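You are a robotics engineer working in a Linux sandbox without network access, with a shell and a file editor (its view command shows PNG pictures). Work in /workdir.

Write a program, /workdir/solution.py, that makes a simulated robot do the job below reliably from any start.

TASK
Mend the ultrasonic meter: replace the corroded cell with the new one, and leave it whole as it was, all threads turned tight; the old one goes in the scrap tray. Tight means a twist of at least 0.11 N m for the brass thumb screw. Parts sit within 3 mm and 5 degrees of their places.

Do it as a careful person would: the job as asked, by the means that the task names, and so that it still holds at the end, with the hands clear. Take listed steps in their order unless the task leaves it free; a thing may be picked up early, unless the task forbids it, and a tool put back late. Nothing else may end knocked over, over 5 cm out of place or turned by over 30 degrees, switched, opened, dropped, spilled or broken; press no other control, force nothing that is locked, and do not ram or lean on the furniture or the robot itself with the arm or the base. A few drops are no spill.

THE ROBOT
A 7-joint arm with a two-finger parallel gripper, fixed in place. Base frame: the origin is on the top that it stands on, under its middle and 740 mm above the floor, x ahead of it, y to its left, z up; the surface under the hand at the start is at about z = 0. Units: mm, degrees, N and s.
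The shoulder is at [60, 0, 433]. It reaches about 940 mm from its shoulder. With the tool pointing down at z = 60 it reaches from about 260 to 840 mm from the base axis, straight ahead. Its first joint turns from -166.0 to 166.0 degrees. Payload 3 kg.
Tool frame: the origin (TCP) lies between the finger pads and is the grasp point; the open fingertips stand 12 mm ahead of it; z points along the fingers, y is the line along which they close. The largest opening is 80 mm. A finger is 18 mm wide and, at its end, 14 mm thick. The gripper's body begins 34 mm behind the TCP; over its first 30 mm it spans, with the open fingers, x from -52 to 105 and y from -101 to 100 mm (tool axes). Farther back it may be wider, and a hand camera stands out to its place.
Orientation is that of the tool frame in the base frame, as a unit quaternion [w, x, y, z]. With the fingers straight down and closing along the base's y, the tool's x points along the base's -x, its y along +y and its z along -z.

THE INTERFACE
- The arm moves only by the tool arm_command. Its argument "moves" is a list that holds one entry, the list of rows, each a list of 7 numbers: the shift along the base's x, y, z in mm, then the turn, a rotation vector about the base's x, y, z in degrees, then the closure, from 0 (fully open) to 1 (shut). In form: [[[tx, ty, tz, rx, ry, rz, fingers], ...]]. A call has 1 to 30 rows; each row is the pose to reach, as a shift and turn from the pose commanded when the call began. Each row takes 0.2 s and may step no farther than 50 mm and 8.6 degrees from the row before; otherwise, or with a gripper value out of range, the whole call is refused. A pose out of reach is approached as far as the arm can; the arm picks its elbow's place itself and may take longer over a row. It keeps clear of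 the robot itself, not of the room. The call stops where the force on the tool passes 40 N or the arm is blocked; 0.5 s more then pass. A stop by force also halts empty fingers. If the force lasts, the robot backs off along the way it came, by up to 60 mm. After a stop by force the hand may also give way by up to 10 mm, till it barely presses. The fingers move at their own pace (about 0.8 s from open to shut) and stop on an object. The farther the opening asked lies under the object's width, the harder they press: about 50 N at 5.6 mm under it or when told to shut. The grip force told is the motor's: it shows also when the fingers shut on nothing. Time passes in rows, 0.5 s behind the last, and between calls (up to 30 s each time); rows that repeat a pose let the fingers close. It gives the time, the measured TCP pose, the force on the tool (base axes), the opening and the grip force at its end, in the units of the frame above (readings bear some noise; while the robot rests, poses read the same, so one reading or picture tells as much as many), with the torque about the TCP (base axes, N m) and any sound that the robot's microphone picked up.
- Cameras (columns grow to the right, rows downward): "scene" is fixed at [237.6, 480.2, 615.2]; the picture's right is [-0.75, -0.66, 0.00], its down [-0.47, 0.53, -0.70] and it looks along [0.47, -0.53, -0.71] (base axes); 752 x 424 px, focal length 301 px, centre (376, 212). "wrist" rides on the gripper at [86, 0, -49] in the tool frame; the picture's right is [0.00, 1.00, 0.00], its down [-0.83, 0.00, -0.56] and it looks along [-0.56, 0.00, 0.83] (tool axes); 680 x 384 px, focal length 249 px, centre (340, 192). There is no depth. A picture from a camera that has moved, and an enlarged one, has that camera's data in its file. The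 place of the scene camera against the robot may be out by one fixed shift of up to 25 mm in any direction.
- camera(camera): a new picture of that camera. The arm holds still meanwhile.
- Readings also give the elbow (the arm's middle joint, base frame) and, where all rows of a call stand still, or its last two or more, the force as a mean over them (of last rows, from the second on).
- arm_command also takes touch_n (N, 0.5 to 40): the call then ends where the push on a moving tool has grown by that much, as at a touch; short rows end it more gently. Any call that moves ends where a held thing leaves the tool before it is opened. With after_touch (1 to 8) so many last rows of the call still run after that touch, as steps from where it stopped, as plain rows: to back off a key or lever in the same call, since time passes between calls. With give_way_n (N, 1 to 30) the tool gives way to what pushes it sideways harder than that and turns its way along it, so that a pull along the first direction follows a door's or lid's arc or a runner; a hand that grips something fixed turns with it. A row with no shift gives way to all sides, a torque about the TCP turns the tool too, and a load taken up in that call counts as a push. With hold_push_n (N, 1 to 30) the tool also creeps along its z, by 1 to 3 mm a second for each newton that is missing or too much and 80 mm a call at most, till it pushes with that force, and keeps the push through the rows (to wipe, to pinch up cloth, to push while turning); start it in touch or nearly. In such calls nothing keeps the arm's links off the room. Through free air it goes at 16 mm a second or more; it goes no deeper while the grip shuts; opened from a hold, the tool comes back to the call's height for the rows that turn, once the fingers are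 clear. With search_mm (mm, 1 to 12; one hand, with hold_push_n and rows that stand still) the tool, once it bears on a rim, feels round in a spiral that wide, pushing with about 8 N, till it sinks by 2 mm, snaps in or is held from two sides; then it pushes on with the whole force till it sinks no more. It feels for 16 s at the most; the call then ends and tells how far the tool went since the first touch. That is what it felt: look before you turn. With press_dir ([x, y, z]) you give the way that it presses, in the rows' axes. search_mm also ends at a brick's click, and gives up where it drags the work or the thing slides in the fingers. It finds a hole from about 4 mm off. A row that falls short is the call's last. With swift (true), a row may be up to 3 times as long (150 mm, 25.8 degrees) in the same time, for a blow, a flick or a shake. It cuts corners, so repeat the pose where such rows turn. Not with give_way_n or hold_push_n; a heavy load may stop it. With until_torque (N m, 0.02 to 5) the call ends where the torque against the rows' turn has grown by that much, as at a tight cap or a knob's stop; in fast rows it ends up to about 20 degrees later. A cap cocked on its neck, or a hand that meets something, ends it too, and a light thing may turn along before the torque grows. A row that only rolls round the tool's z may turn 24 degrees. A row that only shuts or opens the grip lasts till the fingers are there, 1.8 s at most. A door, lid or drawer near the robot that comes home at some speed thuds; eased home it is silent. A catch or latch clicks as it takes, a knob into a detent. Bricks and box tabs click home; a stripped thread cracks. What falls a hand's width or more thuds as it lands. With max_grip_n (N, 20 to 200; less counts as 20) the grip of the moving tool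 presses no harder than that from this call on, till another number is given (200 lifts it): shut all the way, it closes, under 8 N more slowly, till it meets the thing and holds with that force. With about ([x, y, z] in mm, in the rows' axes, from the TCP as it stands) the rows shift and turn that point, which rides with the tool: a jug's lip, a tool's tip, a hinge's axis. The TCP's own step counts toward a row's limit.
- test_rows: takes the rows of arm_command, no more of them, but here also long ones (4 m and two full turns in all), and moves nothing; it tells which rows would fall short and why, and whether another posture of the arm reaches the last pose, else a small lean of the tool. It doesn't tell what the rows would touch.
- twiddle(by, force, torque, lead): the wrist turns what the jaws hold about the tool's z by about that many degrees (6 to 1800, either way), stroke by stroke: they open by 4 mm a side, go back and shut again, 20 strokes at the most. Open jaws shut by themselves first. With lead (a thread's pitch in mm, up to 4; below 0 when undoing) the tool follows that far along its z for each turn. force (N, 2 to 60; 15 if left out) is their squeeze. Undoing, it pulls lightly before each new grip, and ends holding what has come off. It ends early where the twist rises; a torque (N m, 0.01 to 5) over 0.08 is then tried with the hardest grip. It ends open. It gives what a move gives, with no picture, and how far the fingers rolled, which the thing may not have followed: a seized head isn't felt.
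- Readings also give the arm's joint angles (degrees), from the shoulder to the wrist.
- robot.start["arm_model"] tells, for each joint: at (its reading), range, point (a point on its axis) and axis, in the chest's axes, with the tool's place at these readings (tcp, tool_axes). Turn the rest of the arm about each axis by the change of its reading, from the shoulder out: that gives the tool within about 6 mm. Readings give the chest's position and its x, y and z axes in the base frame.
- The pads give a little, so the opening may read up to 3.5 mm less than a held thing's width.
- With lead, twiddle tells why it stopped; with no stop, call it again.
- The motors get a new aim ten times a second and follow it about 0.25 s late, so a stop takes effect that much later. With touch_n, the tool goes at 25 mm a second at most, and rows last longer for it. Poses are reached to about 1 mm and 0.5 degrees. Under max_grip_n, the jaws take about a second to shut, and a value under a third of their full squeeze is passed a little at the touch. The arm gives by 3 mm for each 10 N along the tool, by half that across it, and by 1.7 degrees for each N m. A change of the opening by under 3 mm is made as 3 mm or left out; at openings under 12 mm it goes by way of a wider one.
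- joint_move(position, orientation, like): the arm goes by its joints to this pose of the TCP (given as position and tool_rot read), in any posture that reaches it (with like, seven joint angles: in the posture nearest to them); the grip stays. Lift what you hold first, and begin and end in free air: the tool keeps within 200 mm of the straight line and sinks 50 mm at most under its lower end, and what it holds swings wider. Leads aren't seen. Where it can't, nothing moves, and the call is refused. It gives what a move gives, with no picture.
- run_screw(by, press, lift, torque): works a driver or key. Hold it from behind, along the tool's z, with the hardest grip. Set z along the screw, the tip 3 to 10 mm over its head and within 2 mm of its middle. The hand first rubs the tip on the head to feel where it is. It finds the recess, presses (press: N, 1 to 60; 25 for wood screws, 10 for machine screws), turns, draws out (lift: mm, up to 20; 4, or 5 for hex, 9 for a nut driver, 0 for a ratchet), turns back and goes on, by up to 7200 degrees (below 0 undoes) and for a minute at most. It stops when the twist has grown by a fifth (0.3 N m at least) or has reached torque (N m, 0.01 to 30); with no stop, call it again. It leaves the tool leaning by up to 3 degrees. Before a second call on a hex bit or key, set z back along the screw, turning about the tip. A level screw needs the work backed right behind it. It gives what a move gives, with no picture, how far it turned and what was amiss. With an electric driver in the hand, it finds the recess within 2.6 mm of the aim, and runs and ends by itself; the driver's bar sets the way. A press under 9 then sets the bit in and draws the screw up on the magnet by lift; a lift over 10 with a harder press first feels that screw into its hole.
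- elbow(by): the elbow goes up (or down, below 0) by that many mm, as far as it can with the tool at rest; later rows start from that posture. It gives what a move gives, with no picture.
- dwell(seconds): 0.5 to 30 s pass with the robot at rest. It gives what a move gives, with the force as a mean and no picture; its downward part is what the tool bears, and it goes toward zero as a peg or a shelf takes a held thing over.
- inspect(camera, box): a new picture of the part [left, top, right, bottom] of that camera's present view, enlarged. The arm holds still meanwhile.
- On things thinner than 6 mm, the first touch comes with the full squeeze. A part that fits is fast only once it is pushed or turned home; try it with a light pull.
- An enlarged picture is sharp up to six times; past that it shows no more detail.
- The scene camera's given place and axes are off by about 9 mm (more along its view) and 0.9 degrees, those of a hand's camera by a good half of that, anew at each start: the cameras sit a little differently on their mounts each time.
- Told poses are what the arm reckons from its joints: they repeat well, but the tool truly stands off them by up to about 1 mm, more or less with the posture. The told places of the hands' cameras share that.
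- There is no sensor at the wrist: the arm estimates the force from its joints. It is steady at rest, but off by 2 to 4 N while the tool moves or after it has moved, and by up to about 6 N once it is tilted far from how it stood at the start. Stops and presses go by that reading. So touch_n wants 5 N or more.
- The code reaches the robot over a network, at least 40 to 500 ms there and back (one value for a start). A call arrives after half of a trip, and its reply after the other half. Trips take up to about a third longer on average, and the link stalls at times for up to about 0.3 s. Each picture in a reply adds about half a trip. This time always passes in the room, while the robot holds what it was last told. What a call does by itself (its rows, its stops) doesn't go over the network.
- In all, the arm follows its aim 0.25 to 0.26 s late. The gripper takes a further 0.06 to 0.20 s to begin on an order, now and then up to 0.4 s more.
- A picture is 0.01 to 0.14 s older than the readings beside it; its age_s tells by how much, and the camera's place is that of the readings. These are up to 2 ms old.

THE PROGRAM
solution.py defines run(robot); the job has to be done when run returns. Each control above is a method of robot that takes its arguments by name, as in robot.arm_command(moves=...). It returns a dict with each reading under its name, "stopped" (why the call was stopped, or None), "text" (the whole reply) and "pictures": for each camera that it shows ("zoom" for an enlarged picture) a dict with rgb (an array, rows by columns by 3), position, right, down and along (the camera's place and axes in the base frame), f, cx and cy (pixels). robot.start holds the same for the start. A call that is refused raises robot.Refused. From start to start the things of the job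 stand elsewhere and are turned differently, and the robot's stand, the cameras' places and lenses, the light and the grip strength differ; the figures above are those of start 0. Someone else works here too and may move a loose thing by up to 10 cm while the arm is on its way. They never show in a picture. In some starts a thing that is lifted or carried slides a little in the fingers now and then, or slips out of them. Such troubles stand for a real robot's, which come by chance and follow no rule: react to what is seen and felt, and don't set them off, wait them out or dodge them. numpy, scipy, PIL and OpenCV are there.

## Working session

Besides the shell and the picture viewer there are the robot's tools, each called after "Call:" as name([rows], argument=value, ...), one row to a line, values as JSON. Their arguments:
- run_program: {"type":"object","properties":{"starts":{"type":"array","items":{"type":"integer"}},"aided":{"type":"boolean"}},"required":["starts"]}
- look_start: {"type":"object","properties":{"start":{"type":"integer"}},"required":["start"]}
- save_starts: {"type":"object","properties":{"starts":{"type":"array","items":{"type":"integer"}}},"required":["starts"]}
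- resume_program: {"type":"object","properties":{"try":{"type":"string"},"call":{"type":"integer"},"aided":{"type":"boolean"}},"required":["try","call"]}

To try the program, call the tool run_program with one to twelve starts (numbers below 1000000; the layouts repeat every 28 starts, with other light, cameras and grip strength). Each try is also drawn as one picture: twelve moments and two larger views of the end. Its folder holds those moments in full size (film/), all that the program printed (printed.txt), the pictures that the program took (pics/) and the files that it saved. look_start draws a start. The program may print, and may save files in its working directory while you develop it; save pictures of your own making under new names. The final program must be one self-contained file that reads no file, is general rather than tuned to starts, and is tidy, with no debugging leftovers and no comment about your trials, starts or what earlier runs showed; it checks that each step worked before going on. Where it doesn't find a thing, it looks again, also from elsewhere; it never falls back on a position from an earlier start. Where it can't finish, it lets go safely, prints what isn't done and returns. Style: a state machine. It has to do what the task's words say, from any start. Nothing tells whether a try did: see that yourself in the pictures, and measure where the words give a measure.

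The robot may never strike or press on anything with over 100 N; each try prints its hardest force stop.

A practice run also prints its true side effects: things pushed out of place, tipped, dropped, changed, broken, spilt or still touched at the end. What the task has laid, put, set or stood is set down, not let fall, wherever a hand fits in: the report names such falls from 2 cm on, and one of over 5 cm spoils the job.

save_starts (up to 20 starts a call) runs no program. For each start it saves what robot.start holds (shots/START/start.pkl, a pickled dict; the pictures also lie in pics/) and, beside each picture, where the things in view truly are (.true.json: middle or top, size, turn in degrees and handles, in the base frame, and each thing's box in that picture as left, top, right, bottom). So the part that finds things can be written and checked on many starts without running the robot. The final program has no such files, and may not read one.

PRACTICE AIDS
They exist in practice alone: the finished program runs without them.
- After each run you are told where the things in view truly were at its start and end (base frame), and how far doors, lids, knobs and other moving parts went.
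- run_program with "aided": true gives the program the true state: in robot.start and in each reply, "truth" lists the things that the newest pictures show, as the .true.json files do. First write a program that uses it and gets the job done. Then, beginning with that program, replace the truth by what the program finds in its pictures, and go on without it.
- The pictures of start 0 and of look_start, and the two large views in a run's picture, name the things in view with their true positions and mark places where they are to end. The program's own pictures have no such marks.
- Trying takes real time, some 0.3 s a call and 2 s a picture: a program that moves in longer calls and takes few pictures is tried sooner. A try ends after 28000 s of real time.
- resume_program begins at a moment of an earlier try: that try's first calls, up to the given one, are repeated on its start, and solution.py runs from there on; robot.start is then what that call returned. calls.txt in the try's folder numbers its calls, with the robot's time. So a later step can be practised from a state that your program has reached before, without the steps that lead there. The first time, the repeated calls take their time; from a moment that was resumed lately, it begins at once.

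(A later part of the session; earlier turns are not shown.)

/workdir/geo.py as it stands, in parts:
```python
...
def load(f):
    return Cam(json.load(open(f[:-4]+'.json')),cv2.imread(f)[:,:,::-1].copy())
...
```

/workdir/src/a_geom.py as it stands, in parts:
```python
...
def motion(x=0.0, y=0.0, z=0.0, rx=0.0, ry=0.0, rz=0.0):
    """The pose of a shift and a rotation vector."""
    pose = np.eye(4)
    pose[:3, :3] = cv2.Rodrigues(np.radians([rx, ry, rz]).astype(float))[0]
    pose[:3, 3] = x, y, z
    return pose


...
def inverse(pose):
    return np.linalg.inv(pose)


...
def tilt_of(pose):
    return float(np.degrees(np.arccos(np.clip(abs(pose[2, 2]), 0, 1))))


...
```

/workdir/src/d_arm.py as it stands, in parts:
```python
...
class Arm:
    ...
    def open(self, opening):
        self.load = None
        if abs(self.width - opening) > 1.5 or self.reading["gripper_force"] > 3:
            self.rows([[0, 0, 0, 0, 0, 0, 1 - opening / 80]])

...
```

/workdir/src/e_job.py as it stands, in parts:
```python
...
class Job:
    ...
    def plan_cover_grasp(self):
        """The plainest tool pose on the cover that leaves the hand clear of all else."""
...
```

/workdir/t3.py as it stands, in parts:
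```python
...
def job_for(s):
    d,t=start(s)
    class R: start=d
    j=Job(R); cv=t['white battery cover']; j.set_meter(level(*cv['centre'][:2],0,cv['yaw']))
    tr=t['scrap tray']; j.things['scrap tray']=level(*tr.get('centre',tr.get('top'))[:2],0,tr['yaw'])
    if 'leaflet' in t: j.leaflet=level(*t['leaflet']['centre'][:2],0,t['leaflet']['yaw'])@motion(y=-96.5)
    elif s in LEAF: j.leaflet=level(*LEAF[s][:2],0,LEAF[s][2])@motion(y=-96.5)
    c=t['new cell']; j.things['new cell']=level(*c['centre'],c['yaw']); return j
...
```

View /workdir/pics/t.png

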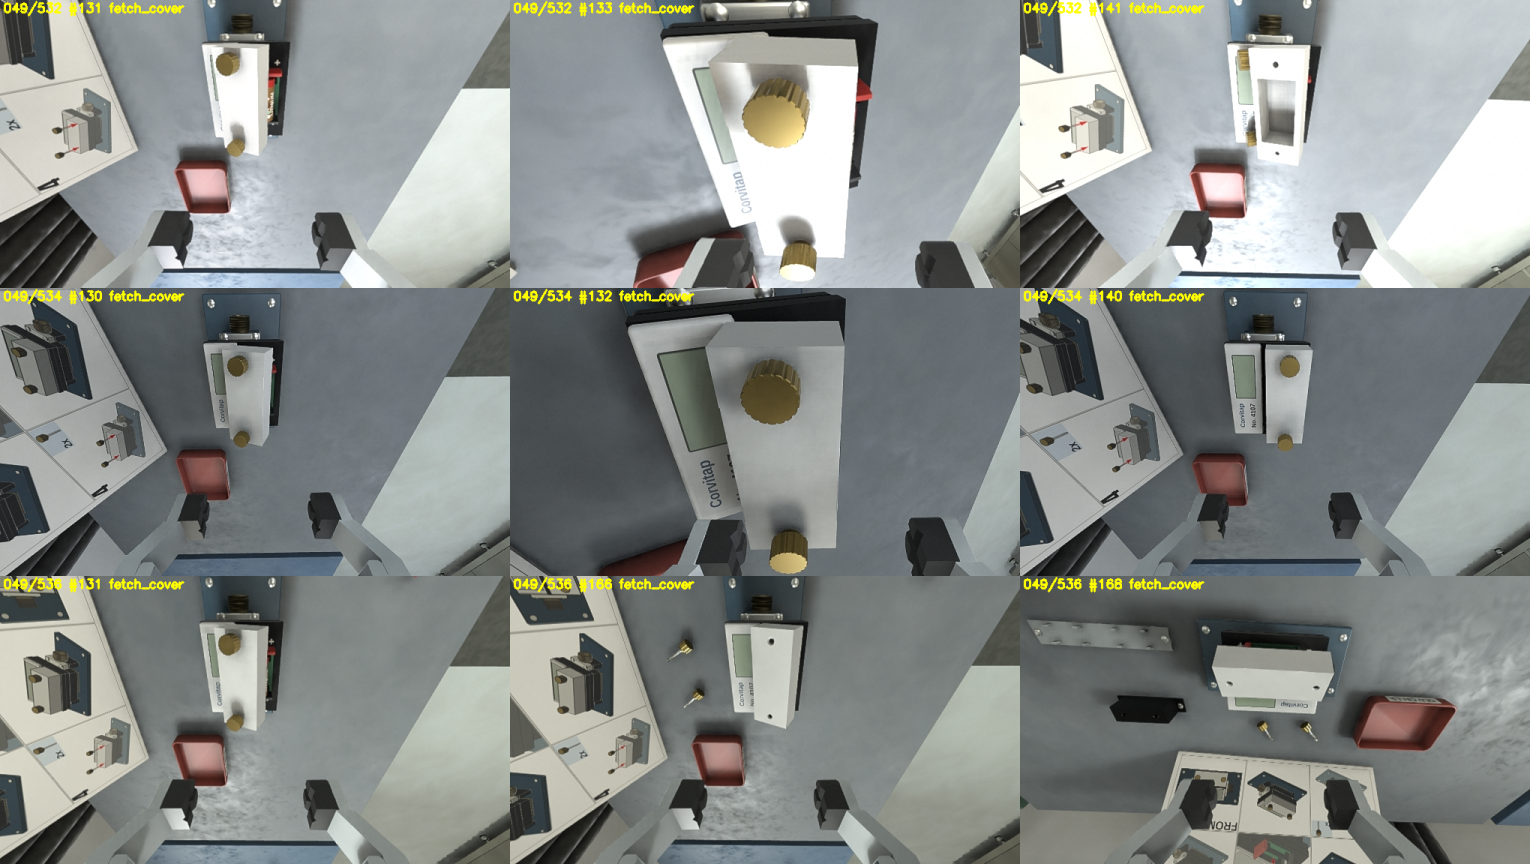

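```bash
cd /workdir && cat > /tmp/t.py <<'EOF'
import sys; sys.path.insert(0,'/workdir')
from t3 import *
for s in range(28):
    j=job_for(s); out=[]
    for y,z,roll in ((19,93,-23.4),(12,92,-22),(33,91,-15),(39,87.8,-11)):
        c=j.things['cover']=j.meter@motion(y=y,z=z,rx=roll)
        try:
            g=j.plan_cover_grasp(); h=inverse(c)@g; out.append('lean %3.0f al %3.0f h %2.0f'%(tilt_of(h),h[0,3],h[2,3]))
        except Blocked: out.append('none'+' '*16)
    print(s,' | '.join(out))
EOF
python3 /tmp/t.py; cat runs/049_start532/calls.txt | sed -n 132,141p
```

```text
0 lean   0 al   0 h 23 | lean   0 al   0 h 23 | lean   0 al   0 h 23 | lean   0 al   0 h 23
1 lean   0 al   0 h 23 | lean   0 al   0 h 23 | lean   0 al   0 h 23 | lean   0 al   0 h 23
2 lean   0 al   0 h 23 | lean   0 al   0 h 23 | lean   0 al   0 h 23 | lean   0 al   0 h 23
3 lean   0 al   0 h 23 | lean   0 al   0 h 23 | lean   0 al   0 h 23 | lean   0 al   0 h 23
4 lean   0 al   0 h 23 | lean   0 al   0 h 23 | lean   0 al   0 h 23 | lean   0 al   0 h 23
5 lean   0 al   0 h 23 | lean   0 al   0 h 23 | lean   0 al   0 h 23 | lean   0 al   0 h 23
6 lean   0 al   0 h 23 | lean   0 al   0 h 23 | lean   0 al  -0 h 23 | lean   0 al   0 h 23
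7 lean   0 al   0 h 23 | lean   0 al   0 h 23 | lean   0 al  -0 h 23 | lean   0 al   0 h 23
8 lean   0 al  -0 h 23 | lean   0 al   0 h 23 | lean   0 al   0 h 23 | lean   0 al   0 h 23
9 lean   0 al   0 h 23 | lean   0 al   0 h 23 | lean   0 al   0 h 23 | lean   0 al   0 h 23
10 lean   0 al   0 h 23 | lean   0 al   0 h 23 | lean   0 al   0 h 23 | lean   0 al   0 h 23
11 lean   0 al   0 h 23 | lean   0 al   0 h 23 | lean   0 al   0 h 23 | lean   0 al   0 h 23
12 lean   0 al  -0 h 23 | lean   0 al   0 h 23 | lean   0 al   0 h 23 | lean   0 al   0 h 23
13 lean   0 al   0 h 23 | lean   0 al   0 h 23 | lean   0 al   0 h 23 | lean   0 al  -0 h 23
14 lean   0 al   0 h 23 | lean   0 al   0 h 23 | lean   0 al   0 h 23 | lean   0 al   0 h 23
15 lean   0 al   0 h 23 | lean   0 al   0 h 23 | lean   0 al   0 h 23 | lean   0 al   0 h 23
16 lean   0 al   0 h 23 | lean   0 al   0 h 23 | lean   0 al   0 h 23 | lean   0 al   0 h 23
17 lean   0 al   0 h 23 | lean   0 al  -0 h 23 | lean   0 al   0 h 23 | lean   0 al  -0 h 23
18 lean   0 al   0 h 23 | lean   0 al   0 h 23 | lean   0 al   0 h 23 | lean   0 al   0 h 23
19 lean   0 al   0 h 23 | lean   0 al   0 h 23 | lean   0 al   0 h 23 | lean   0 al   0 h 23
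20 lean   0 al   0 h 23 | lean   0 al   0 h 23 | lean   0 al   0 h 23 | lean   0 al   0 h 23
21 lean   0 al   0 h 23 | lean   0 al   0 h 23 | lean   0 al   0 h 23 | lean   0 al   0 h 23
22 lean   0 al   0 h 23 | lean   0 al   0 h 23 | lean   0 al   0 h 23 | lean   0 al   0 h 23
23 lean   0 al   0 h 23 | lean   0 al   0 h 23 | lean   0 al   0 h 23 | lean   0 al   0 h 23
24 lean   0 al   0 h 23 | lean   0 al   0 h 23 | lean   0 al   0 h 23 | lean   0 al   0 h 23
25 lean   0 al   0 h 23 | lean   0 al   0 h 23 | lean   0 al   0 h 23 | lean   0 al   0 h 23
26 lean   0 al  -0 h 23 | lean   0 al   0 h 23 | lean   0 al   0 h 23 | lean   0 al   0 h 23
27 lean   0 al   0 h 23 | lean   0 al   0 h 23 | lean   0 al   0 h 23 | lean   0 al   0 h 23
132 283.9 s arm_command
133 284.2 s inspect
134 286.0 s arm_command
135 288.2 s arm_command
136 289.6 s arm_command
137 290.8 s arm_command
138 292.5 s arm_command
139 293.9 s arm_command
140 295.5 s arm_command
141 295.8 s camera
```

```bash
cd /workdir && awk '/314.8 ==/{n=26} n-->0' runs/049_start534/log.txt | cut -c1-200; grep -rhoa "the commanded pose is[^\\]*" runs/00[1-9]*/printed.txt runs/01*/printed.txt 2>/dev/null | sort | uniq -c | sort -rn | head -5 | cut -c1-250; python3 - <<'EOF'
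import pickle
r=pickle.load(open('/workdir/runs/049_start534/rec.pkl','rb'))
for x in r['rec']:
    if 175<x['n']<200: print(x['n'],x['reading']['position'],x['reading']['tool_rot'],x['reading']['wrist_force'],x['reading']['grip_width'],x['reading']['stopped'])
EOF
```

```text
 314.8 == fetch_cover (call 172)
 317.6 find_cover (541.1 279.8 91.7 y-179.7 p0.1 r-22.9)   TRUE ery cover [541.0, 275.0, 105.0] y-180.0 t22
 320.2 fit_cover (541.3 279.8 91.9 y-179.7 p-0.0 r-22.0) guess (541.1 279.8 91.7 y-179.7 p0.1 r-22.9)   TRUE ery cover [541.0, 275.0, 105.0] y-180.0 t22
 327.4 == park_cover (call 182)
 327.4 fit_cover (541.5 276.5 107.2 y179.6 p0.0 r-22.1) guess (541.3 277.4 106.3 y-180.0 p0.2 r-21.8)   TRUE ery cover [541.0, 272.0, 121.0] y180.0 t22
 333.7 fit_cover (539.6 232.4 106.2 y179.8 p0.1 r0.1) guess (539.7 231.8 106.4 y179.7 p0.1 r0.3)   TRUE ery cover [539.0, 233.0, 121.0] y180.0 t0
 336.0 fit_cover (539.6 231.7 106.1 y179.8 p0.1 r-0.0) guess (539.8 232.0 105.9 y179.8 p0.1 r0.1)   TRUE ery cover [539.0, 232.0, 121.0] y180.0 t0
 338.3 fit_cover (539.6 231.7 106.5 y179.8 p0.1 r0.1) guess (539.5 231.5 106.5 y179.8 p0.1 r-0.0)   TRUE ery cover [539.0, 232.0, 121.0] y180.0 t0
 340.6 fit_cover (539.5 231.8 106.4 y179.8 p0.1 r0.1) guess (539.6 231.9 106.4 y179.8 p0.1 r0.1)   TRUE ery cover [539.0, 232.0, 121.0] y180.0 t0
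 342.9 fit_cover (540.3 231.9 106.0 y179.8 p0.1 r0.1) guess (540.1 232.0 106.2 y179.8 p0.1 r0.1)   TRUE ery cover [540.0, 232.0, 121.0] y180.0 t0
       !! Blocked ('the cover does not get to its place',) at ['_again:1766', 'park_cover:1426', 'set_cover_down:1411', 'ease_cover:1402']
 342.9 == back_off (call 198)
     #199 arm_command t344.6 p[539.6, 230.4, 160.5] F[0.0, -0.5, -0.1] w18.9 g0.2 J7 1 stopped in row 5: the held thing left the tool; the commanded pose is  
       !! Dropped ('cover',) at ['back_off:1603', 'draw_clear:1599', 'follow:915', 'rows:903']
 344.6 == back_off (call 199)
 347.5 == fetch_cover (call 201)
 350.1 find_cover None   TRUE ery cover [545.0, 186.0, 27.0] y174.0 t120
 354.4 find_cover None   TRUE ery cover [545.0, 186.0, 27.0] y174.0 t120
 358.6 find_cover (529.2 212.2 113.2 y180.0 p-0.3 r-14.9)   TRUE ery cover [545.0, 186.0, 27.0] y174.0 t120
 363.1 fit_cover None guess (529.2 212.2 113.2 y180.0 p-0.3 r-14.9)   TRUE ery cover [545.0, 186.0, 27.0] y174.0 t120
 363.1 == fetch_cover (call 210)
 366.9 find_cover None   TRUE ery cover [545.0, 186.0, 27.0] y174.0 t120
 370.9 find_cover None   TRUE ery cover [545.0, 186.0, 27.0] y174.0 t120
 375.3 find_cover None   TRUE ery cover [545.0, 186.0, 27.0] y174.0 t120
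 379.4 find_cover None   TRUE ery cover [545.0, 186.0, 27.0] y174.0 t120
 382.5 find_cover (570.9 294.7 72.2 y179.8 p2.9 r-15.5)   TRUE ery cover [545.0, 186.0, 27.0] y174.0 t120
177 [541.4, 267.2, 159.7] [-0.002, -0.001, 0.981, 0.196] [0.0, -2.4, -0.8] 57.3 None
183 [541.4, 268.9, 127.7] [-0.002, 0.0, 0.982, 0.189] [-0.1, -1.9, 2.4] 44.5 None
186 [539.7, 232.5, 128.2] [-0.004, 0.0, 1.0, -0.005] [-0.1, -0.9, -0.1] 44.5 None
189 [539.9, 232.1, 127.9] [-0.004, 0.0, 1.0, -0.005] [-0.8, -3.1, 0.7] 44.5 None
192 [539.8, 231.9, 128.3] [-0.004, 0.0, 1.0, -0.005] [-1.4, -1.6, -0.7] 44.5 None
195 [539.8, 232.1, 128.2] [-0.004, 0.0, 1.0, -0.005] [-0.4, -0.6, -0.2] 44.5 None
198 [540.4, 232.3, 128.0] [-0.004, 0.0, 1.0, -0.005] [-0.6, -1.6, -0.3] 44.5 None
```

```bash
cd /workdir && wc -l src/*.py && cat src/d_arm.py
```

```text
  196 src/a_geom.py
  210 src/b_view.py
  341 src/c_find.py
  235 src/d_arm.py
  677 src/e_job.py
  101 src/z_dev.py
 1760 total


# ---------------------------------------------------------------- the arm

class Blocked(Exception):
    """The arm met something, or found no way."""


class Stuck(Blocked):
    """The arm can't go on in its present posture."""


class Dropped(Exception):
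    """The held thing has left the fingers; the arguments are its name and the pose from which it fell."""


class Unfinished(Exception):
    """The job can't be carried on."""


def azimuth(pose):
    return heading(place(pose)[:2] - SHOULDER)


def wrist_angle(tool):
    """About where the arm's last joint stands at that tool pose."""
    return wrap(azimuth(tool) - yaw_of(tool) + 225.0) - 45.0


def tool_at(point, wrist):
    """The tool pointing down at a point, with the last joint at about that angle."""
    return level(*point, heading(np.asarray(point)[:2] - SHOULDER) + 180.0 - wrist) @ DOWN


def tool_for(model, joints):
    """The tool's pose at those joint angles, by the robot's model of its arm."""
    chain, tool = motion(z=SHOULDER_Z), motion(*model["tcp"])
    for point, axis, turn in zip(model["point"], model["axis"], np.subtract(joints, model["at"])):
        chain = chain @ motion(*point, *np.multiply(axis, turn)) @ inverse(motion(*point))
    tool[:3, :3] = np.transpose(model["tool_axes"])
    return chain @ tool


def wrist_frame(tool):
    """A frame on the tool's axis at the height of the wrist, with x away from the shoulder and z up the tool."""
    up, outward = -tool[:3, 2], np.append(place(tool)[:2] - SHOULDER, 0.0)
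    left = unit(np.cross(up, outward))
    frame = np.eye(4)
    frame[:3] = np.stack([np.cross(left, up), left, up, place(tool) + WRIST_BEHIND * up], 1)
    return frame


def reachable(tool):
    wrist = apply(wrist_frame(tool), (-WRIST_INWARD, 0, 0))
    return (np.linalg.norm(wrist - (*SHOULDER, SHOULDER_Z)) < WRIST_REACH
            and np.linalg.norm(place(tool)[:2] - SHOULDER) > 250
            and WRIST_ANGLES[0] <= wrist_angle(tool) <= WRIST_ANGLES[1])


def wrist_strain(tool):
    """A cost for turning the last joint far from the middle of its range."""
    off = abs(wrist_angle(tool) + 50)
    return off / 100 + max(off - 140, 0) / 4


def wrist_solids(tool):
    frame = wrist_frame(tool)
    return [(frame, box) for box in WRIST_BOXES]


def hand_solids(tool, opening, narrowest=None):
    return [(tool, box) for box in HAND_BOXES + finger_boxes(opening, narrowest)] + wrist_solids(tool)


def straight_way(start, end, step, turn=8.0):
    """Poses from start (left out) to end; the hand rolls the way round that its last joint allows."""
    roll = wrap(azimuth(end) - azimuth(start)) - (wrist_angle(end) - wrist_angle(start))
    if abs(wrap(yaw_of(end) - yaw_of(start))) < 20:
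        roll = wrap(roll)
    lean = rotation_between(start, motion(rz=-roll) @ end)
    count = max(1, int(np.ceil(max(distance(start, end) / step, np.hypot(roll, np.linalg.norm(lean)) / turn))))
    shift_and_lean, spin = np.append(place(end) - place(start), lean), np.array([0, 0, 0, 0, 0, roll])
    return [stepped(stepped(start, share * shift_and_lean), share * spin) for share in np.arange(1, count + 1) / count]


@dataclass
class Load:
    """What the hand holds: its name, its width between the pads, and its pose in the tool frame."""
    name: str
    width: float
    pose: np.ndarray


class Arm:
    """The robot's controls in terms of tool poses, with the newest readings."""

    def __init__(self, robot):
        self.robot = robot
        self.reading = robot.start
        self.aim = self.pose  # the commanded pose, from which rows count
        self.closure = 0.0
        self.load = None
        self.lens = robot.start["pictures"]["wrist"]
        self.mount = inverse(self.pose) @ told_pose(self.lens)
        self.mount_error = np.zeros(6)
        self.cast = None

    @property
    def pose(self):
        w, x, y, z = self.reading["tool_rot"]
        pose = np.eye(4)
        pose[:3, :3], pose[:3, 3] = Rotation.from_quat([x, y, z, w]).as_matrix(), self.reading["position"]
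        return pose

    @property
    def width(self):
        return self.reading["grip_width"]

    @property
    def force(self):
        return np.array(self.reading["wrist_force"], float)

    @property
    def behind_mast(self):
        return self.reading["elbow"][0] < -130 and self.reading["elbow"][1] < 120

    @property
    def held(self):
        """The pose of the held thing."""
        return self.pose @ self.load.pose

    def bringing(self, pose):
        """The tool pose that brings the held thing to a pose."""
        return pose @ inverse(self.load.pose)

    def holds(self, width):
        return self.reading["gripper_force"] > 3 and -4.5 < self.width - width < 4.5

    def solids(self, tool, opening=None):
        solids = hand_solids(tool, self.width if opening is None else opening)
        return solids + [(tool @ self.load.pose, SHAPES[self.load.name][0])] if self.load else solids

    def rows(self, rows, **options):
        """Run rows; gives why they were stopped, or None."""
        self.reading = self.robot.arm_command(moves=[[[float(value) for value in row] for row in rows]], **options)
        self.closure, aim = rows[-1][6], stepped(self.aim, rows[-1][:6])
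        short = np.any(np.abs(step_between(aim, self.pose)) > 10)
        if self.reading["stopped"] or short:
            self.aim = self.pose
        elif distance(aim, self.pose) < 1.5 and np.any(rows[-1][:6]):
            self.aim = stepped(aim, 0.25 * step_between(aim, self.pose))
        else:
            self.aim = aim
        if self.load and not self.holds(self.load.width):
            dropped, self.load = Dropped(self.load.name, self.held), None
            raise dropped
        if short and not self.reading["stopped"]:
            raise Stuck("the arm fell short")
        return self.reading["stopped"]

    def follow(self, poses, **options):
        """Go through closely spaced poses; gives why the arm stopped short, or None."""
        while poses:
            rows = []
            while poses and len(rows) < 29 and np.linalg.norm(rotation_between(self.aim, poses[0])) < 165:
                rows.append([*step_between(self.aim, poses[0]), self.closure])
                poses = poses[1:]
            stopped = self.rows(rows + rows[-1:], **options)
            if stopped:
                return stopped
        return None

    def move(self, *corners, step=40.0):
        """Go through free air by way of the corners."""
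        starts = (self.aim,) + corners[:-1]
        stopped = self.follow([pose for a, b in zip(starts, corners) for pose in straight_way(a, b, step)])
        if stopped and distance(self.pose, corners[-1]) > 3:
            raise Blocked(stopped)

    def swing(self, goal, joints):
        """Go by the joints to a pose high in the air, in the posture nearest to those angles."""
        x, y, z, w = Rotation.from_matrix(goal[:3, :3]).as_quat().tolist()
        self.reading = self.robot.joint_move(position=place(goal).tolist(), orientation=[w, x, y, z],
                                             like=[float(angle) for angle in joints])
        self.aim = self.pose

    def pass_mast(self):
        """Bring an arm that lies behind the robot's mast to the front: stretch it, stand it up, fold it down."""
        first = np.array(self.reading["joint angles"])
        stretched = np.where(np.arange(7) == 3, 12, first)
        standing = np.where(np.arange(7) == 1, 0, stretched)
        postures = np.array([first, stretched, standing, (80, 0, 0, 12, 0, 55, 0), (80, 0, 0, 125, 0, 55, 0)])
        for start, end in zip(postures, postures[1:]):
            for joints in np.linspace(start, end, 5)[1:]:
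                self.swing(tool_for(self.robot.start["arm_model"], joints), joints)

    def feel(self, goal, force, step=4.0):
        """Go slowly toward a pose until the push has grown by that force; gives the mm that are left."""
        self.follow(straight_way(self.aim, goal, step), touch_n=force)
        return distance(self.pose, goal)

    def open(self, opening):
        self.load = None
        if abs(self.width - opening) > 1.5 or self.reading["gripper_force"] > 3:
            self.rows([[0, 0, 0, 0, 0, 0, 1 - opening / 80]])

    def shut(self, force):
        self.rows([[0, 0, 0, 0, 0, 0, 1.0]], max_grip_n=force)

    def twiddle(self, **arguments):
        """Let the wrist turn a screw; gives the reply's words."""
        self.reading = self.robot.twiddle(**arguments)
        self.closure, self.aim = 1 - self.width / 80, self.pose
        return self.reading["text"]

    def _view(self, picture):
        fingers = [(self.pose, grown(box, 1.0)) for box in finger_boxes(self.width)]
        return View(picture, self.mount_error, self.cast, fingers)

    def look(self):
        """A picture of the bench; what the hand holds counts as being in the way."""
        view = self._view(self.robot.camera(camera="wrist")["pictures"]["wrist"])
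        if self.load:
            view.blockers.append((self.held, grown(SHAPES[self.load.name][0], 3)))
        return view

    def look_at(self, points):
        """An enlarged picture that takes in those points."""
        whole = View(self.lens)
        pixels = whole.project(points, self.pose @ self.mount @ motion(*self.mount_error))
        low, high = np.clip(pixels.min(0), 0, whole.size), np.clip(pixels.max(0), 0, whole.size)
        size = whole.size * np.clip(((high - low) / whole.size).max(), 0.2, 1.0)
        corner = np.clip((low + high - size) / 2, 0, whole.size - size)
        box = [int(value) for value in (*corner, *(corner + size))]
        return self._view(self.robot.inspect(camera="wrist", box=box)["pictures"]["zoom"])
```

```bash
cd /workdir && sed -n 1,420p src/e_job.py
```

```text
# ---------------------------------------------------------------- ways to grasp

@dataclass
class Grasp:
    """A way to take a cell: the tool's pose in the cell's frame, and the cell's in the tool's once it is centred."""
    cost: float
    tool: np.ndarray
    opening: float
    width: float
    in_hand: np.ndarray


# opening, shift across the cell, turn about the upright, lean about the cell's axis, cost
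SIDE_GRIPS = [(34, 0, 0, 0, 0), (25, 0, 0, 0, 1)] + [
    (opening, side * shift, side * turn, side * lean, cost) for side in (-1, 1)
    for opening, shift, turn, lean, cost in ((50, 12, 0, 0, 5), (76, 25, 0, 0, 8), (25, 0, 0, 10, 5),
                                             (40, 0, 25, 0, 6), (48, 0, 38, 0, 12))]
# opening, shift along the cell, turn about the upright, cost
END_GRIPS = [(66, 0, 0, 0), (58, 0, 0, 1), (80, -11, 0, 4), (80, 11, 0, 4), (72, 0, -12, 6), (72, 0, 12, 6)]


@cache
def cell_grasps():
    """All the ways to take a lying cell, by its sides or by its ends, the plainest first."""
    grasps = []
    for facing, height, tilt, along in grid((0, 180), (4.5, 6, 7.5, 9), (0, -12, 12, -24, 24, -36, 36),
                                            (0, -4, 4, -11, 11, -18, 18)):
        hand = motion(rz=facing) @ motion(ry=tilt) @ motion(z=height) @ DOWN
        for opening, shift, turn, lean, cost in SIDE_GRIPS:
            grasps.append(Grasp(cost + height + abs(tilt) + abs(along) / 2,
                                motion(along, shift, rx=lean) @ motion(rz=turn) @ hand,
                                opening, 2 * CELL_RADIUS, inverse(motion(along) @ hand)))
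    for facing, height, tilt, shift in grid((90, 270), (4.5, 7, 10, 13, 16), range(-48, 49, 6), (0, -6, 6)):
        above = motion(shift, z=height) @ DOWN
        for opening, along, turn, cost in END_GRIPS:
            grasps.append(Grasp(cost + height + abs(tilt) / 2 + 2 * abs(shift) + 12,
                                motion(along, rz=facing + turn) @ motion(ry=tilt) @ above,
                                opening, CELL_LENGTH, inverse(motion(rz=facing) @ above)))
    return sorted(grasps, key=lambda grasp: grasp.cost)


def upright(pose):
    """The same long axis, rolled so that y is level."""
    return level(*place(pose), yaw_of(pose)) @ motion(ry=-np.degrees(np.arcsin(pose[2, 0])))


def from_above(frame, height):
    """The tool pointing down at that height of a frame, facing the way along its x that suits the wrist."""
    return min((frame @ motion(z=height, rz=facing) @ DOWN for facing in (0, 180)), key=wrist_strain)


def first_found(poses):
    return next((pose for pose in poses if pose is not None), None)


# ---------------------------------------------------------------- the job

TRAVEL_Z = 380.0
COVER_REST_Y, COVER_CARRY_Z, COVER_OPENING = 57.0, 108.0, 58.0
HOLDER_LEAN = 7.0
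STROKE, STROKE_ROWS = 235.0, 10
TIGHT_TORQUES, FINAL_NIP = (0.15, 0.15, 0.125, 0.125), 28


class Job:
    """What is known of the bench, and one method for each state. A state returns the next one's name."""

    def __init__(self, robot):
        self.arm = Arm(robot)
        self.start_views = [View(picture) for picture in robot.start["pictures"].values()]
        self.meter = self.leaflet = None
        self.things = dict.fromkeys(SHAPES)  # where each loose thing last was
        self.screws = {1: "tight", -1: "tight"}
        self.cover_state = "on"  # or "parked", "astray", "in the way"
        self.surveyed = self.old_pulled = self.old_binned = self.new_seated = False
        self.misses = 0  # close looks that showed no cell

    @property
    def wanted_cell(self):
        return "new cell" if self.old_binned else "old cell"

    @property
    def cover_home(self):
        return raised(self.meter, DECK_Z)

    @property
    def seat(self):
        """A cell's place in the holder, rolled so that the hand on it leans away from the parked cover."""
        return self.meter @ motion(z=CELL_SEAT_Z, rx=HOLDER_LEAN)

    def left_to_do(self):
        steps = [("the old cell is not in the scrap tray", self.old_binned),
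                 ("the new cell is not in the meter", self.new_seated),
                 ("the cover is not on the meter", self.cover_state == "on"),
                 ("the thumb screws are not tight", all(state == "tight" for state in self.screws.values()))]
        return [words for words, done in steps if not done]

    def choose_step(self):
        screws = set(self.screws.values())
        if not self.surveyed:
            return "locate_meter"
        if not self.new_seated:
            if screws != {"loose"}:
                return "undo_screw"
            if self.cover_state != "parked":
                return "fetch_cover"
            return "fetch_cell" if self.old_pulled else "pull_old_cell"
        if self.cover_state != "on":
            return "fetch_cover" if screws == {"loose"} else "undo_screw"
        if "loose" in screws:
            return "start_screw"
        return "tighten_screw" if "started" in screws else "withdraw"

    # ------------------------------------------------------------ getting about

    def obstacles(self, *without):
        """All that is known to be in the way, but for what is held and what is named."""
        without += (self.arm.load.name,) if self.arm.load else ()
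        solids = [(np.eye(4), box) for box in ROBOT_STAND + [TABLE] * ("table" not in without)]
        solids += [(self.meter, box) for box in METER_PARTS + CELL_HOLDER + SCREW_STAND + PEG_STRIP]
        if self.leaflet is not None:
            solids += [(self.leaflet @ pose, box) for pose, box in leaflet_solids()]
        for name, pose in self.things.items():
            if pose is not None and name not in without:
                solids += [(pose, box) for box in SHAPES[name]]
        return pack(solids)

    def room(self, tool, obstacles, opening=None):
        return gap(pack(self.arm.solids(tool, opening)), obstacles)

    def ways(self, start, goal):
        """Corners by which to get to a goal, the lowest first. A load may also go round an end of the meter."""
        yield [start, goal]
        for z in np.arange(max(start[2, 3], goal[2, 3]), TRAVEL_Z + 6, 6):
            first, last = raised(start, z - start[2, 3]), raised(goal, z - goal[2, 3])
            yield [first, last]
            for x in (-125, 125) if self.arm.load and z < 200 else ():
                corner = motion(*apply(self.meter, (x, -10, z)) - place(first)) @ first
                if reachable(corner) and distance(first, corner) + distance(corner, last) < distance(first, last) + 90:
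                    yield [first, corner, last]

    def travel(self, goal):
        """Go to a pose by the lowest way that keeps clear of everything known."""
        start, obstacles = self.arm.pose, self.obstacles()
        margin, step = (15.0, 20.0) if self.arm.load else (8.0, 40.0)
        if distance(start, goal) < 12:
            margin = max(min(margin, self.room(start, obstacles) - 1, self.room(goal, obstacles) - 1), 2.0)
        for way in self.ways(start, goal):
            poses = (pose for a, b in zip(way, way[1:]) for pose in straight_way(a, b, 12, 6))
            if all(self.room(pose, obstacles) > margin for pose in poses):
                break
        self.arm.move(*[pose for pose in way if min(distance(pose, start), distance(pose, goal)) > 1], goal, step=step)

    def lookout(self, point, z, wrist):
        """A clear pose at least that high above a point, drawn in toward the robot as far as the arm needs."""
        offset = np.asarray(point)[:2] - SHOULDER
        tool = tool_at((*(SHOULDER + np.clip(np.linalg.norm(offset), 330, 720) * unit(offset)), z), wrist)
        while self.meter is not None and tool[2, 3] < TRAVEL_Z and self.room(tool, self.obstacles()) < 20:
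            tool = raised(tool, 20)
        return tool

    def search(self, name, find):
        """Look for a loose thing above its last place, then from all round. Gives the view that showed it."""
        last = self.things[name]
        spots = [] if last is None else [(place(last), last[2, 3] + 150, wrist_angle(self.arm.pose))]
        spots += [] if last is None else [(place(last), 240, wrist) for wrist in (70, -50, -170)]
        spots += [(place(self.meter), 320, wrist) for wrist in (-170, -50, 70)]
        spots += [(apply(self.meter, (x, y, 0)), 280, wrist)
                  for x, y, wrist in ((220, 0, -170), (120, -150, -50), (-150, -120, 70), (-180, 90, -50),
                                      (90, 120, -170), (220, 0, 10), (0, -120, 60), (-100, 100, 60))]
        for point, z, wrist in spots:
            self.travel(self.lookout(point, z, np.clip(wrist, -170, 70)))
            view = self.arm.look()
            pose = find(view)
            if pose is not None:
                self.things[name] = pose
                return view
        raise Unfinished(f"the {name} was not found")

    def free_spot(self, yaws, z, opening):
        """A pose for the held thing on the open table in front of the meter, with its origin at height z."""
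        load, obstacles, here = self.arm.load, self.obstacles("table"), place(self.arm.pose)[:2]
        others = [pose for name, pose in self.things.items()
                  if name in ("cover", self.wanted_cell) and name != load.name and pose is not None]
        choices = []
        for x, y, yaw in grid(range(-240, 261, 20), range(-160, 61, 20), yaws):
            spot = self.meter @ level(x, y, z, yaw)
            tool, crowding = spot @ inverse(load.pose), sum(max(190 - distance(spot, other), 0) for other in others)
            choices.append((np.linalg.norm(place(spot)[:2] - here) + abs(yaw) + 3 * crowding
                            + 10 * wrist_strain(tool), tool))
        for margin in (14, 6):
            for _, tool in sorted(choices, key=lambda choice: choice[0]):
                if reachable(tool) and self.room(tool, obstacles, opening) > margin:
                    return tool @ load.pose
        raise Unfinished("there is no free place on the table")

    def take(self, tool, load):
        """Go down to a tool pose with open fingers and shut them on the thing."""
        arm = self.arm
        left = arm.feel(tool, 9)
        if left > 4:
            raise Blocked("the fingers met something on the way down")
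        if left > 0.8 and arm.reading["stopped"]:
            arm.move(raised(arm.pose, 1))
        arm.shut(200)
        if not arm.holds(load.width):
            raise Blocked(f"the fingers did not close on the {load.name}")
        arm.load = load

    def release(self, opening, rise):
        """Let go of the held thing and draw the hand up."""
        self.things[self.arm.load.name] = self.arm.held
        self.arm.open(opening)
        self.arm.move(raised(self.arm.pose, rise))

    def close_look(self, pose, box, margin):
        return self.arm.look_at(apply(pose, corners_of(grown(box, margin))))

    # ------------------------------------------------------------ getting to know the bench

    def locate_meter(self):
        arm = self.arm
        if arm.behind_mast:
            arm.pass_mast()
        spots = [place(pose) for view in self.start_views for score, pose in find_meter(view)[:2] if score > 0.75]
        arm.move(raised(arm.pose, max(TRAVEL_Z - arm.pose[2, 3], 0)))
        for spot, wrist in [(spot, 0.0) for spot in spots] + [(place(arm.pose), wrist) for wrist in (-45, 45, -135)]:
            arm.move(self.lookout(spot, TRAVEL_Z, wrist))
            for score, meter in find_meter(arm.look())[:2]:
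                if score > 0.75 and self.confirm_meter(meter):
                    return "survey"
        raise Unfinished("the meter was not found")

    def confirm_meter(self, meter):
        """Look at a likely meter from another side; a drawing or a chance likeness doesn't stay in place."""
        self.arm.move(self.lookout(place(meter), TRAVEL_Z, 65.0))
        view = self.arm.look()
        for score, again in find_meter(view)[:3]:
            if score > 0.75 and distance(again, meter) < 35 and abs(wrap(yaw_of(again) - yaw_of(meter))) < 12:
                self.set_meter(again)
                self.arm.cast = view.cast
                return True
        return False

    def set_meter(self, meter):
        self.meter = meter
        self.things.update({"cover": self.cover_home, "old cell": self.seat})

    def survey(self):
        arm, views = self.arm, []
        for wrist in (65.0, -55.0, -170.0):
            self.travel(self.lookout(place(self.meter), 340.0, wrist))
            views.append(arm.look())
        self.leaflet = find_leaflet(views, self.meter)
        self.calibrate_camera()
        for view in views:
            view.pose = view.told @ motion(*arm.mount_error)
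        self.leaflet = find_leaflet(views, self.meter)
        self.things["scrap tray"] = first_found(find_tray(view) for view in views)
        self.things["new cell"] = first_found(find_cell(view, "new cell", self.meter, self.leaflet) for view in views)
        self.surveyed = True
        return "choose_step"

    def calibrate_camera(self):
        arm, sightings = self.arm, []
        for wrist, x, z in ((-170, 75, 185), (-110, -35, 175), (-50, 75, 175), (10, -35, 190), (70, 75, 180)):
            self.travel(tool_at(apply(self.meter, (x, 45, z)), wrist))
            view = self.close_look(self.meter, (*LCD, LCD_Z, LCD_Z), 24)
            view.blockers += [(self.cover_home, box) for box in [grown(COVER_BOX, 1)] + HEAD_BOXES]
            rough = match_lcd(view, self.meter, 26, np.arange(-6, 6.1, 1.5))
            pose, share = fit_outline([view], lcd_outline, rough, (5, 5, 8, 1, 1, 3), (3, 1.5, 0.8), dark_line=True)
            if share > 0.7:
                sightings.append((view, pose))
        if len(sightings) < 3:
            raise Blocked("the display was not made out")
        arm.mount_error, meter = calibrate(sightings, self.meter)
        self.set_meter(meter)

    # ------------------------------------------------------------ the thumb screws

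    def screw_pose(self, end, out, wrist):
        """The tool on the head of a screw that stands out by that many mm."""
        return tool_at(apply(self.meter, (end * SCREW_X, 0, DECK_Z + COVER_HEIGHT + 14 + out)), wrist)

    def reach_screw(self, end, out, wrist):
        goal = self.screw_pose(end, out, wrist)
        self.arm.open(30)
        self.travel(raised(goal, 28))
        if self.arm.feel(goal, 9) > 3:
            raise Blocked("the fingers met something at a screw")

    def stroke(self, way, grip):
        """Grip the head, turn it (1 undoes, -1 tightens) along its thread, let go and roll back."""
        rise, opened = way * THREAD_PITCH * STROKE / 360, 1 - 28 / 80
        shares = np.arange(1, STROKE_ROWS + 1) / STROKE_ROWS
        turn = [[0, 0, rise * share, 0, 0, way * STROKE * share, 1.0] for share in shares]
        back = [[0, 0, rise, 0, 0, way * STROKE * (1 - share), opened] for share in (0, *shares, 1)]
        self.arm.shut(grip)
        if not self.arm.holds(2 * HEAD_RADIUS):
            raise Blocked("the fingers did not close on a screw's head")
        stopped = self.arm.rows(turn + turn[-1:] + back)
        if stopped:
            raise Blocked(stopped)

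    def screw_is_held(self):
        """Try the screw between the fingers with a light pull."""
        arm = self.arm
        arm.shut(200)
        start = arm.aim
        held = arm.feel(raised(start, 3.5), 8, step=1.2) > 1.8
        arm.open(28)
        arm.move(start)
        return held

    def leave_screw(self, end, state):
        self.screws[end] = state
        self.arm.move(raised(self.arm.pose, 28))
        return "choose_step"

    def undo_screw(self):
        end = next(end for end, state in self.screws.items() if state != "loose")
        fresh = self.screws[end] == "tight"
        self.reach_screw(end, 0 if fresh else THREAD_PITCH * THREAD_ANGLE / 360, 70)
        self.screws[end] = "started"
        for _ in range(int(THREAD_ANGLE / STROKE) if fresh else 0):
            self.stroke(1, 200)
        for _ in range(12):
            self.stroke(1, 200)
            if not self.screw_is_held():
                return self.leave_screw(end, "loose")
        raise Blocked("a screw does not come off its thread")

    def start_screw(self):
        end = next(end for end, state in self.screws.items() if state == "loose")
        self.reach_screw(end, THREAD_PITCH * THREAD_ANGLE / 360, -165)
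        self.stroke(-1, 20)
        for _ in range(3):
            self.stroke(-1, 20)
            if self.screw_is_held():
                return self.leave_screw(end, "started")
        self.cover_state = "astray"
        raise Blocked("a screw does not take its thread")

    def tighten_screw(self):
        arm = self.arm
        end = next(end for end, state in reversed(self.screws.items()) if state == "started")
        strokes = int(THREAD_ANGLE / STROKE) - 2
        self.reach_screw(end, THREAD_PITCH * strokes * STROKE / 360, -165)
        for _ in range(strokes):
            self.stroke(-1, 20)
        for torque in TIGHT_TORQUES:
            arm.move(self.screw_pose(end, 0.3, -100))
            words = arm.twiddle(by=720, force=15, torque=torque, lead=THREAD_PITCH)
            if "rose to the torque" in words:
                arm.shut(200)
                arm.follow([arm.aim @ motion(rz=turn) for turn in range(4, FINAL_NIP + 1, 4)])
                arm.open(30)
                return self.leave_screw(end, "tight")
        raise Blocked("a screw does not come tight")

    # ------------------------------------------------------------ the cover

    def measure_cover(self):
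        """Look closely at the lying cover; gives whether it was made out."""
        guess = self.things["cover"]
        cover = fit_cover(self.close_look(guess, COVER_BOX, 10), guess, (5, 4, 4, 4, 5, 4))
        if cover is not None:
            self.things["cover"] = cover
        return cover is not None

    def plan_cover_grasp(self):
        """The plainest tool pose on the cover that leaves the hand clear of all else."""
        cover, obstacles = self.things["cover"], self.obstacles("cover")
        for lean, along, height in grid((0, -7, 7, -14, 14, -21, 21), (0, -15, 15), (23, 27, 31)):
            tool = from_above(cover @ motion(along), height) @ motion(rx=lean)
            if reachable(tool) and gap(pack(hand_solids(tool, COVER_OPENING, COVER_WIDTH)), obstacles) > 1.5:
                return tool
        raise Blocked("the fingers find no room at the cover")

    def fetch_cover(self):
        arm, last = self.arm, self.things["cover"]
        arm.open(COVER_OPENING)
        if self.cover_state != "on":
            self.search("cover", lambda view: find_cover(view, last))
        if self.cover_state != "in the way":
            self.cover_state = "astray"
        self.travel(raised(self.plan_cover_grasp(), 45))
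        if not self.measure_cover():
            return "fetch_cover"
        cover, grasp = self.things["cover"], self.plan_cover_grasp()
        in_hand = inverse(grasp) @ cover
        arm.move(raised(grasp, 20))
        self.take(grasp, Load("cover", COVER_WIDTH, in_hand))
        if arm.feel(raised(arm.pose, 6), 14, step=2) > 3 and misfit(COVER_BOX, cover, self.cover_home) < 3:
            arm.move(grasp)
            self.release(COVER_OPENING, 30)
            self.cover_state, self.screws = "on", dict.fromkeys(self.screws, "started")
            return "choose_step"
        arm.move(raised(grasp, max(COVER_CARRY_Z - cover[2, 3], 12) if cover[2, 3] > 60 else 22), step=8)
        return "seat_cover" if self.new_seated and tilt_of(in_hand) < 3 else "park_cover"

    def measure_held_cover(self):
        guess = self.arm.held
        cover = fit_cover(self.close_look(guess, COVER_BOX, 8), guess, (8, 1.2, 5, 2, 8, 1.5))
        if cover is not None:
            self.arm.load.pose = inverse(self.arm.pose) @ cover

    def ease_cover(self, goal):
        """Level the cover and feel its way to a pose close by, looking how it lies in the fingers."""
        arm = self.arm
        for attempt in range(5):
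            x, y, z = place(arm.held)
            arm.move(arm.bringing(level(x, y, max(z + attempt, goal[2, 3]), yaw_of(arm.held))), step=6)
            arm.feel(arm.bringing(goal), 10)
            self.measure_held_cover()
            if misfit(COVER_BOX, arm.held, goal) < 2:
                return
        raise Blocked("the cover does not get to its place")
```

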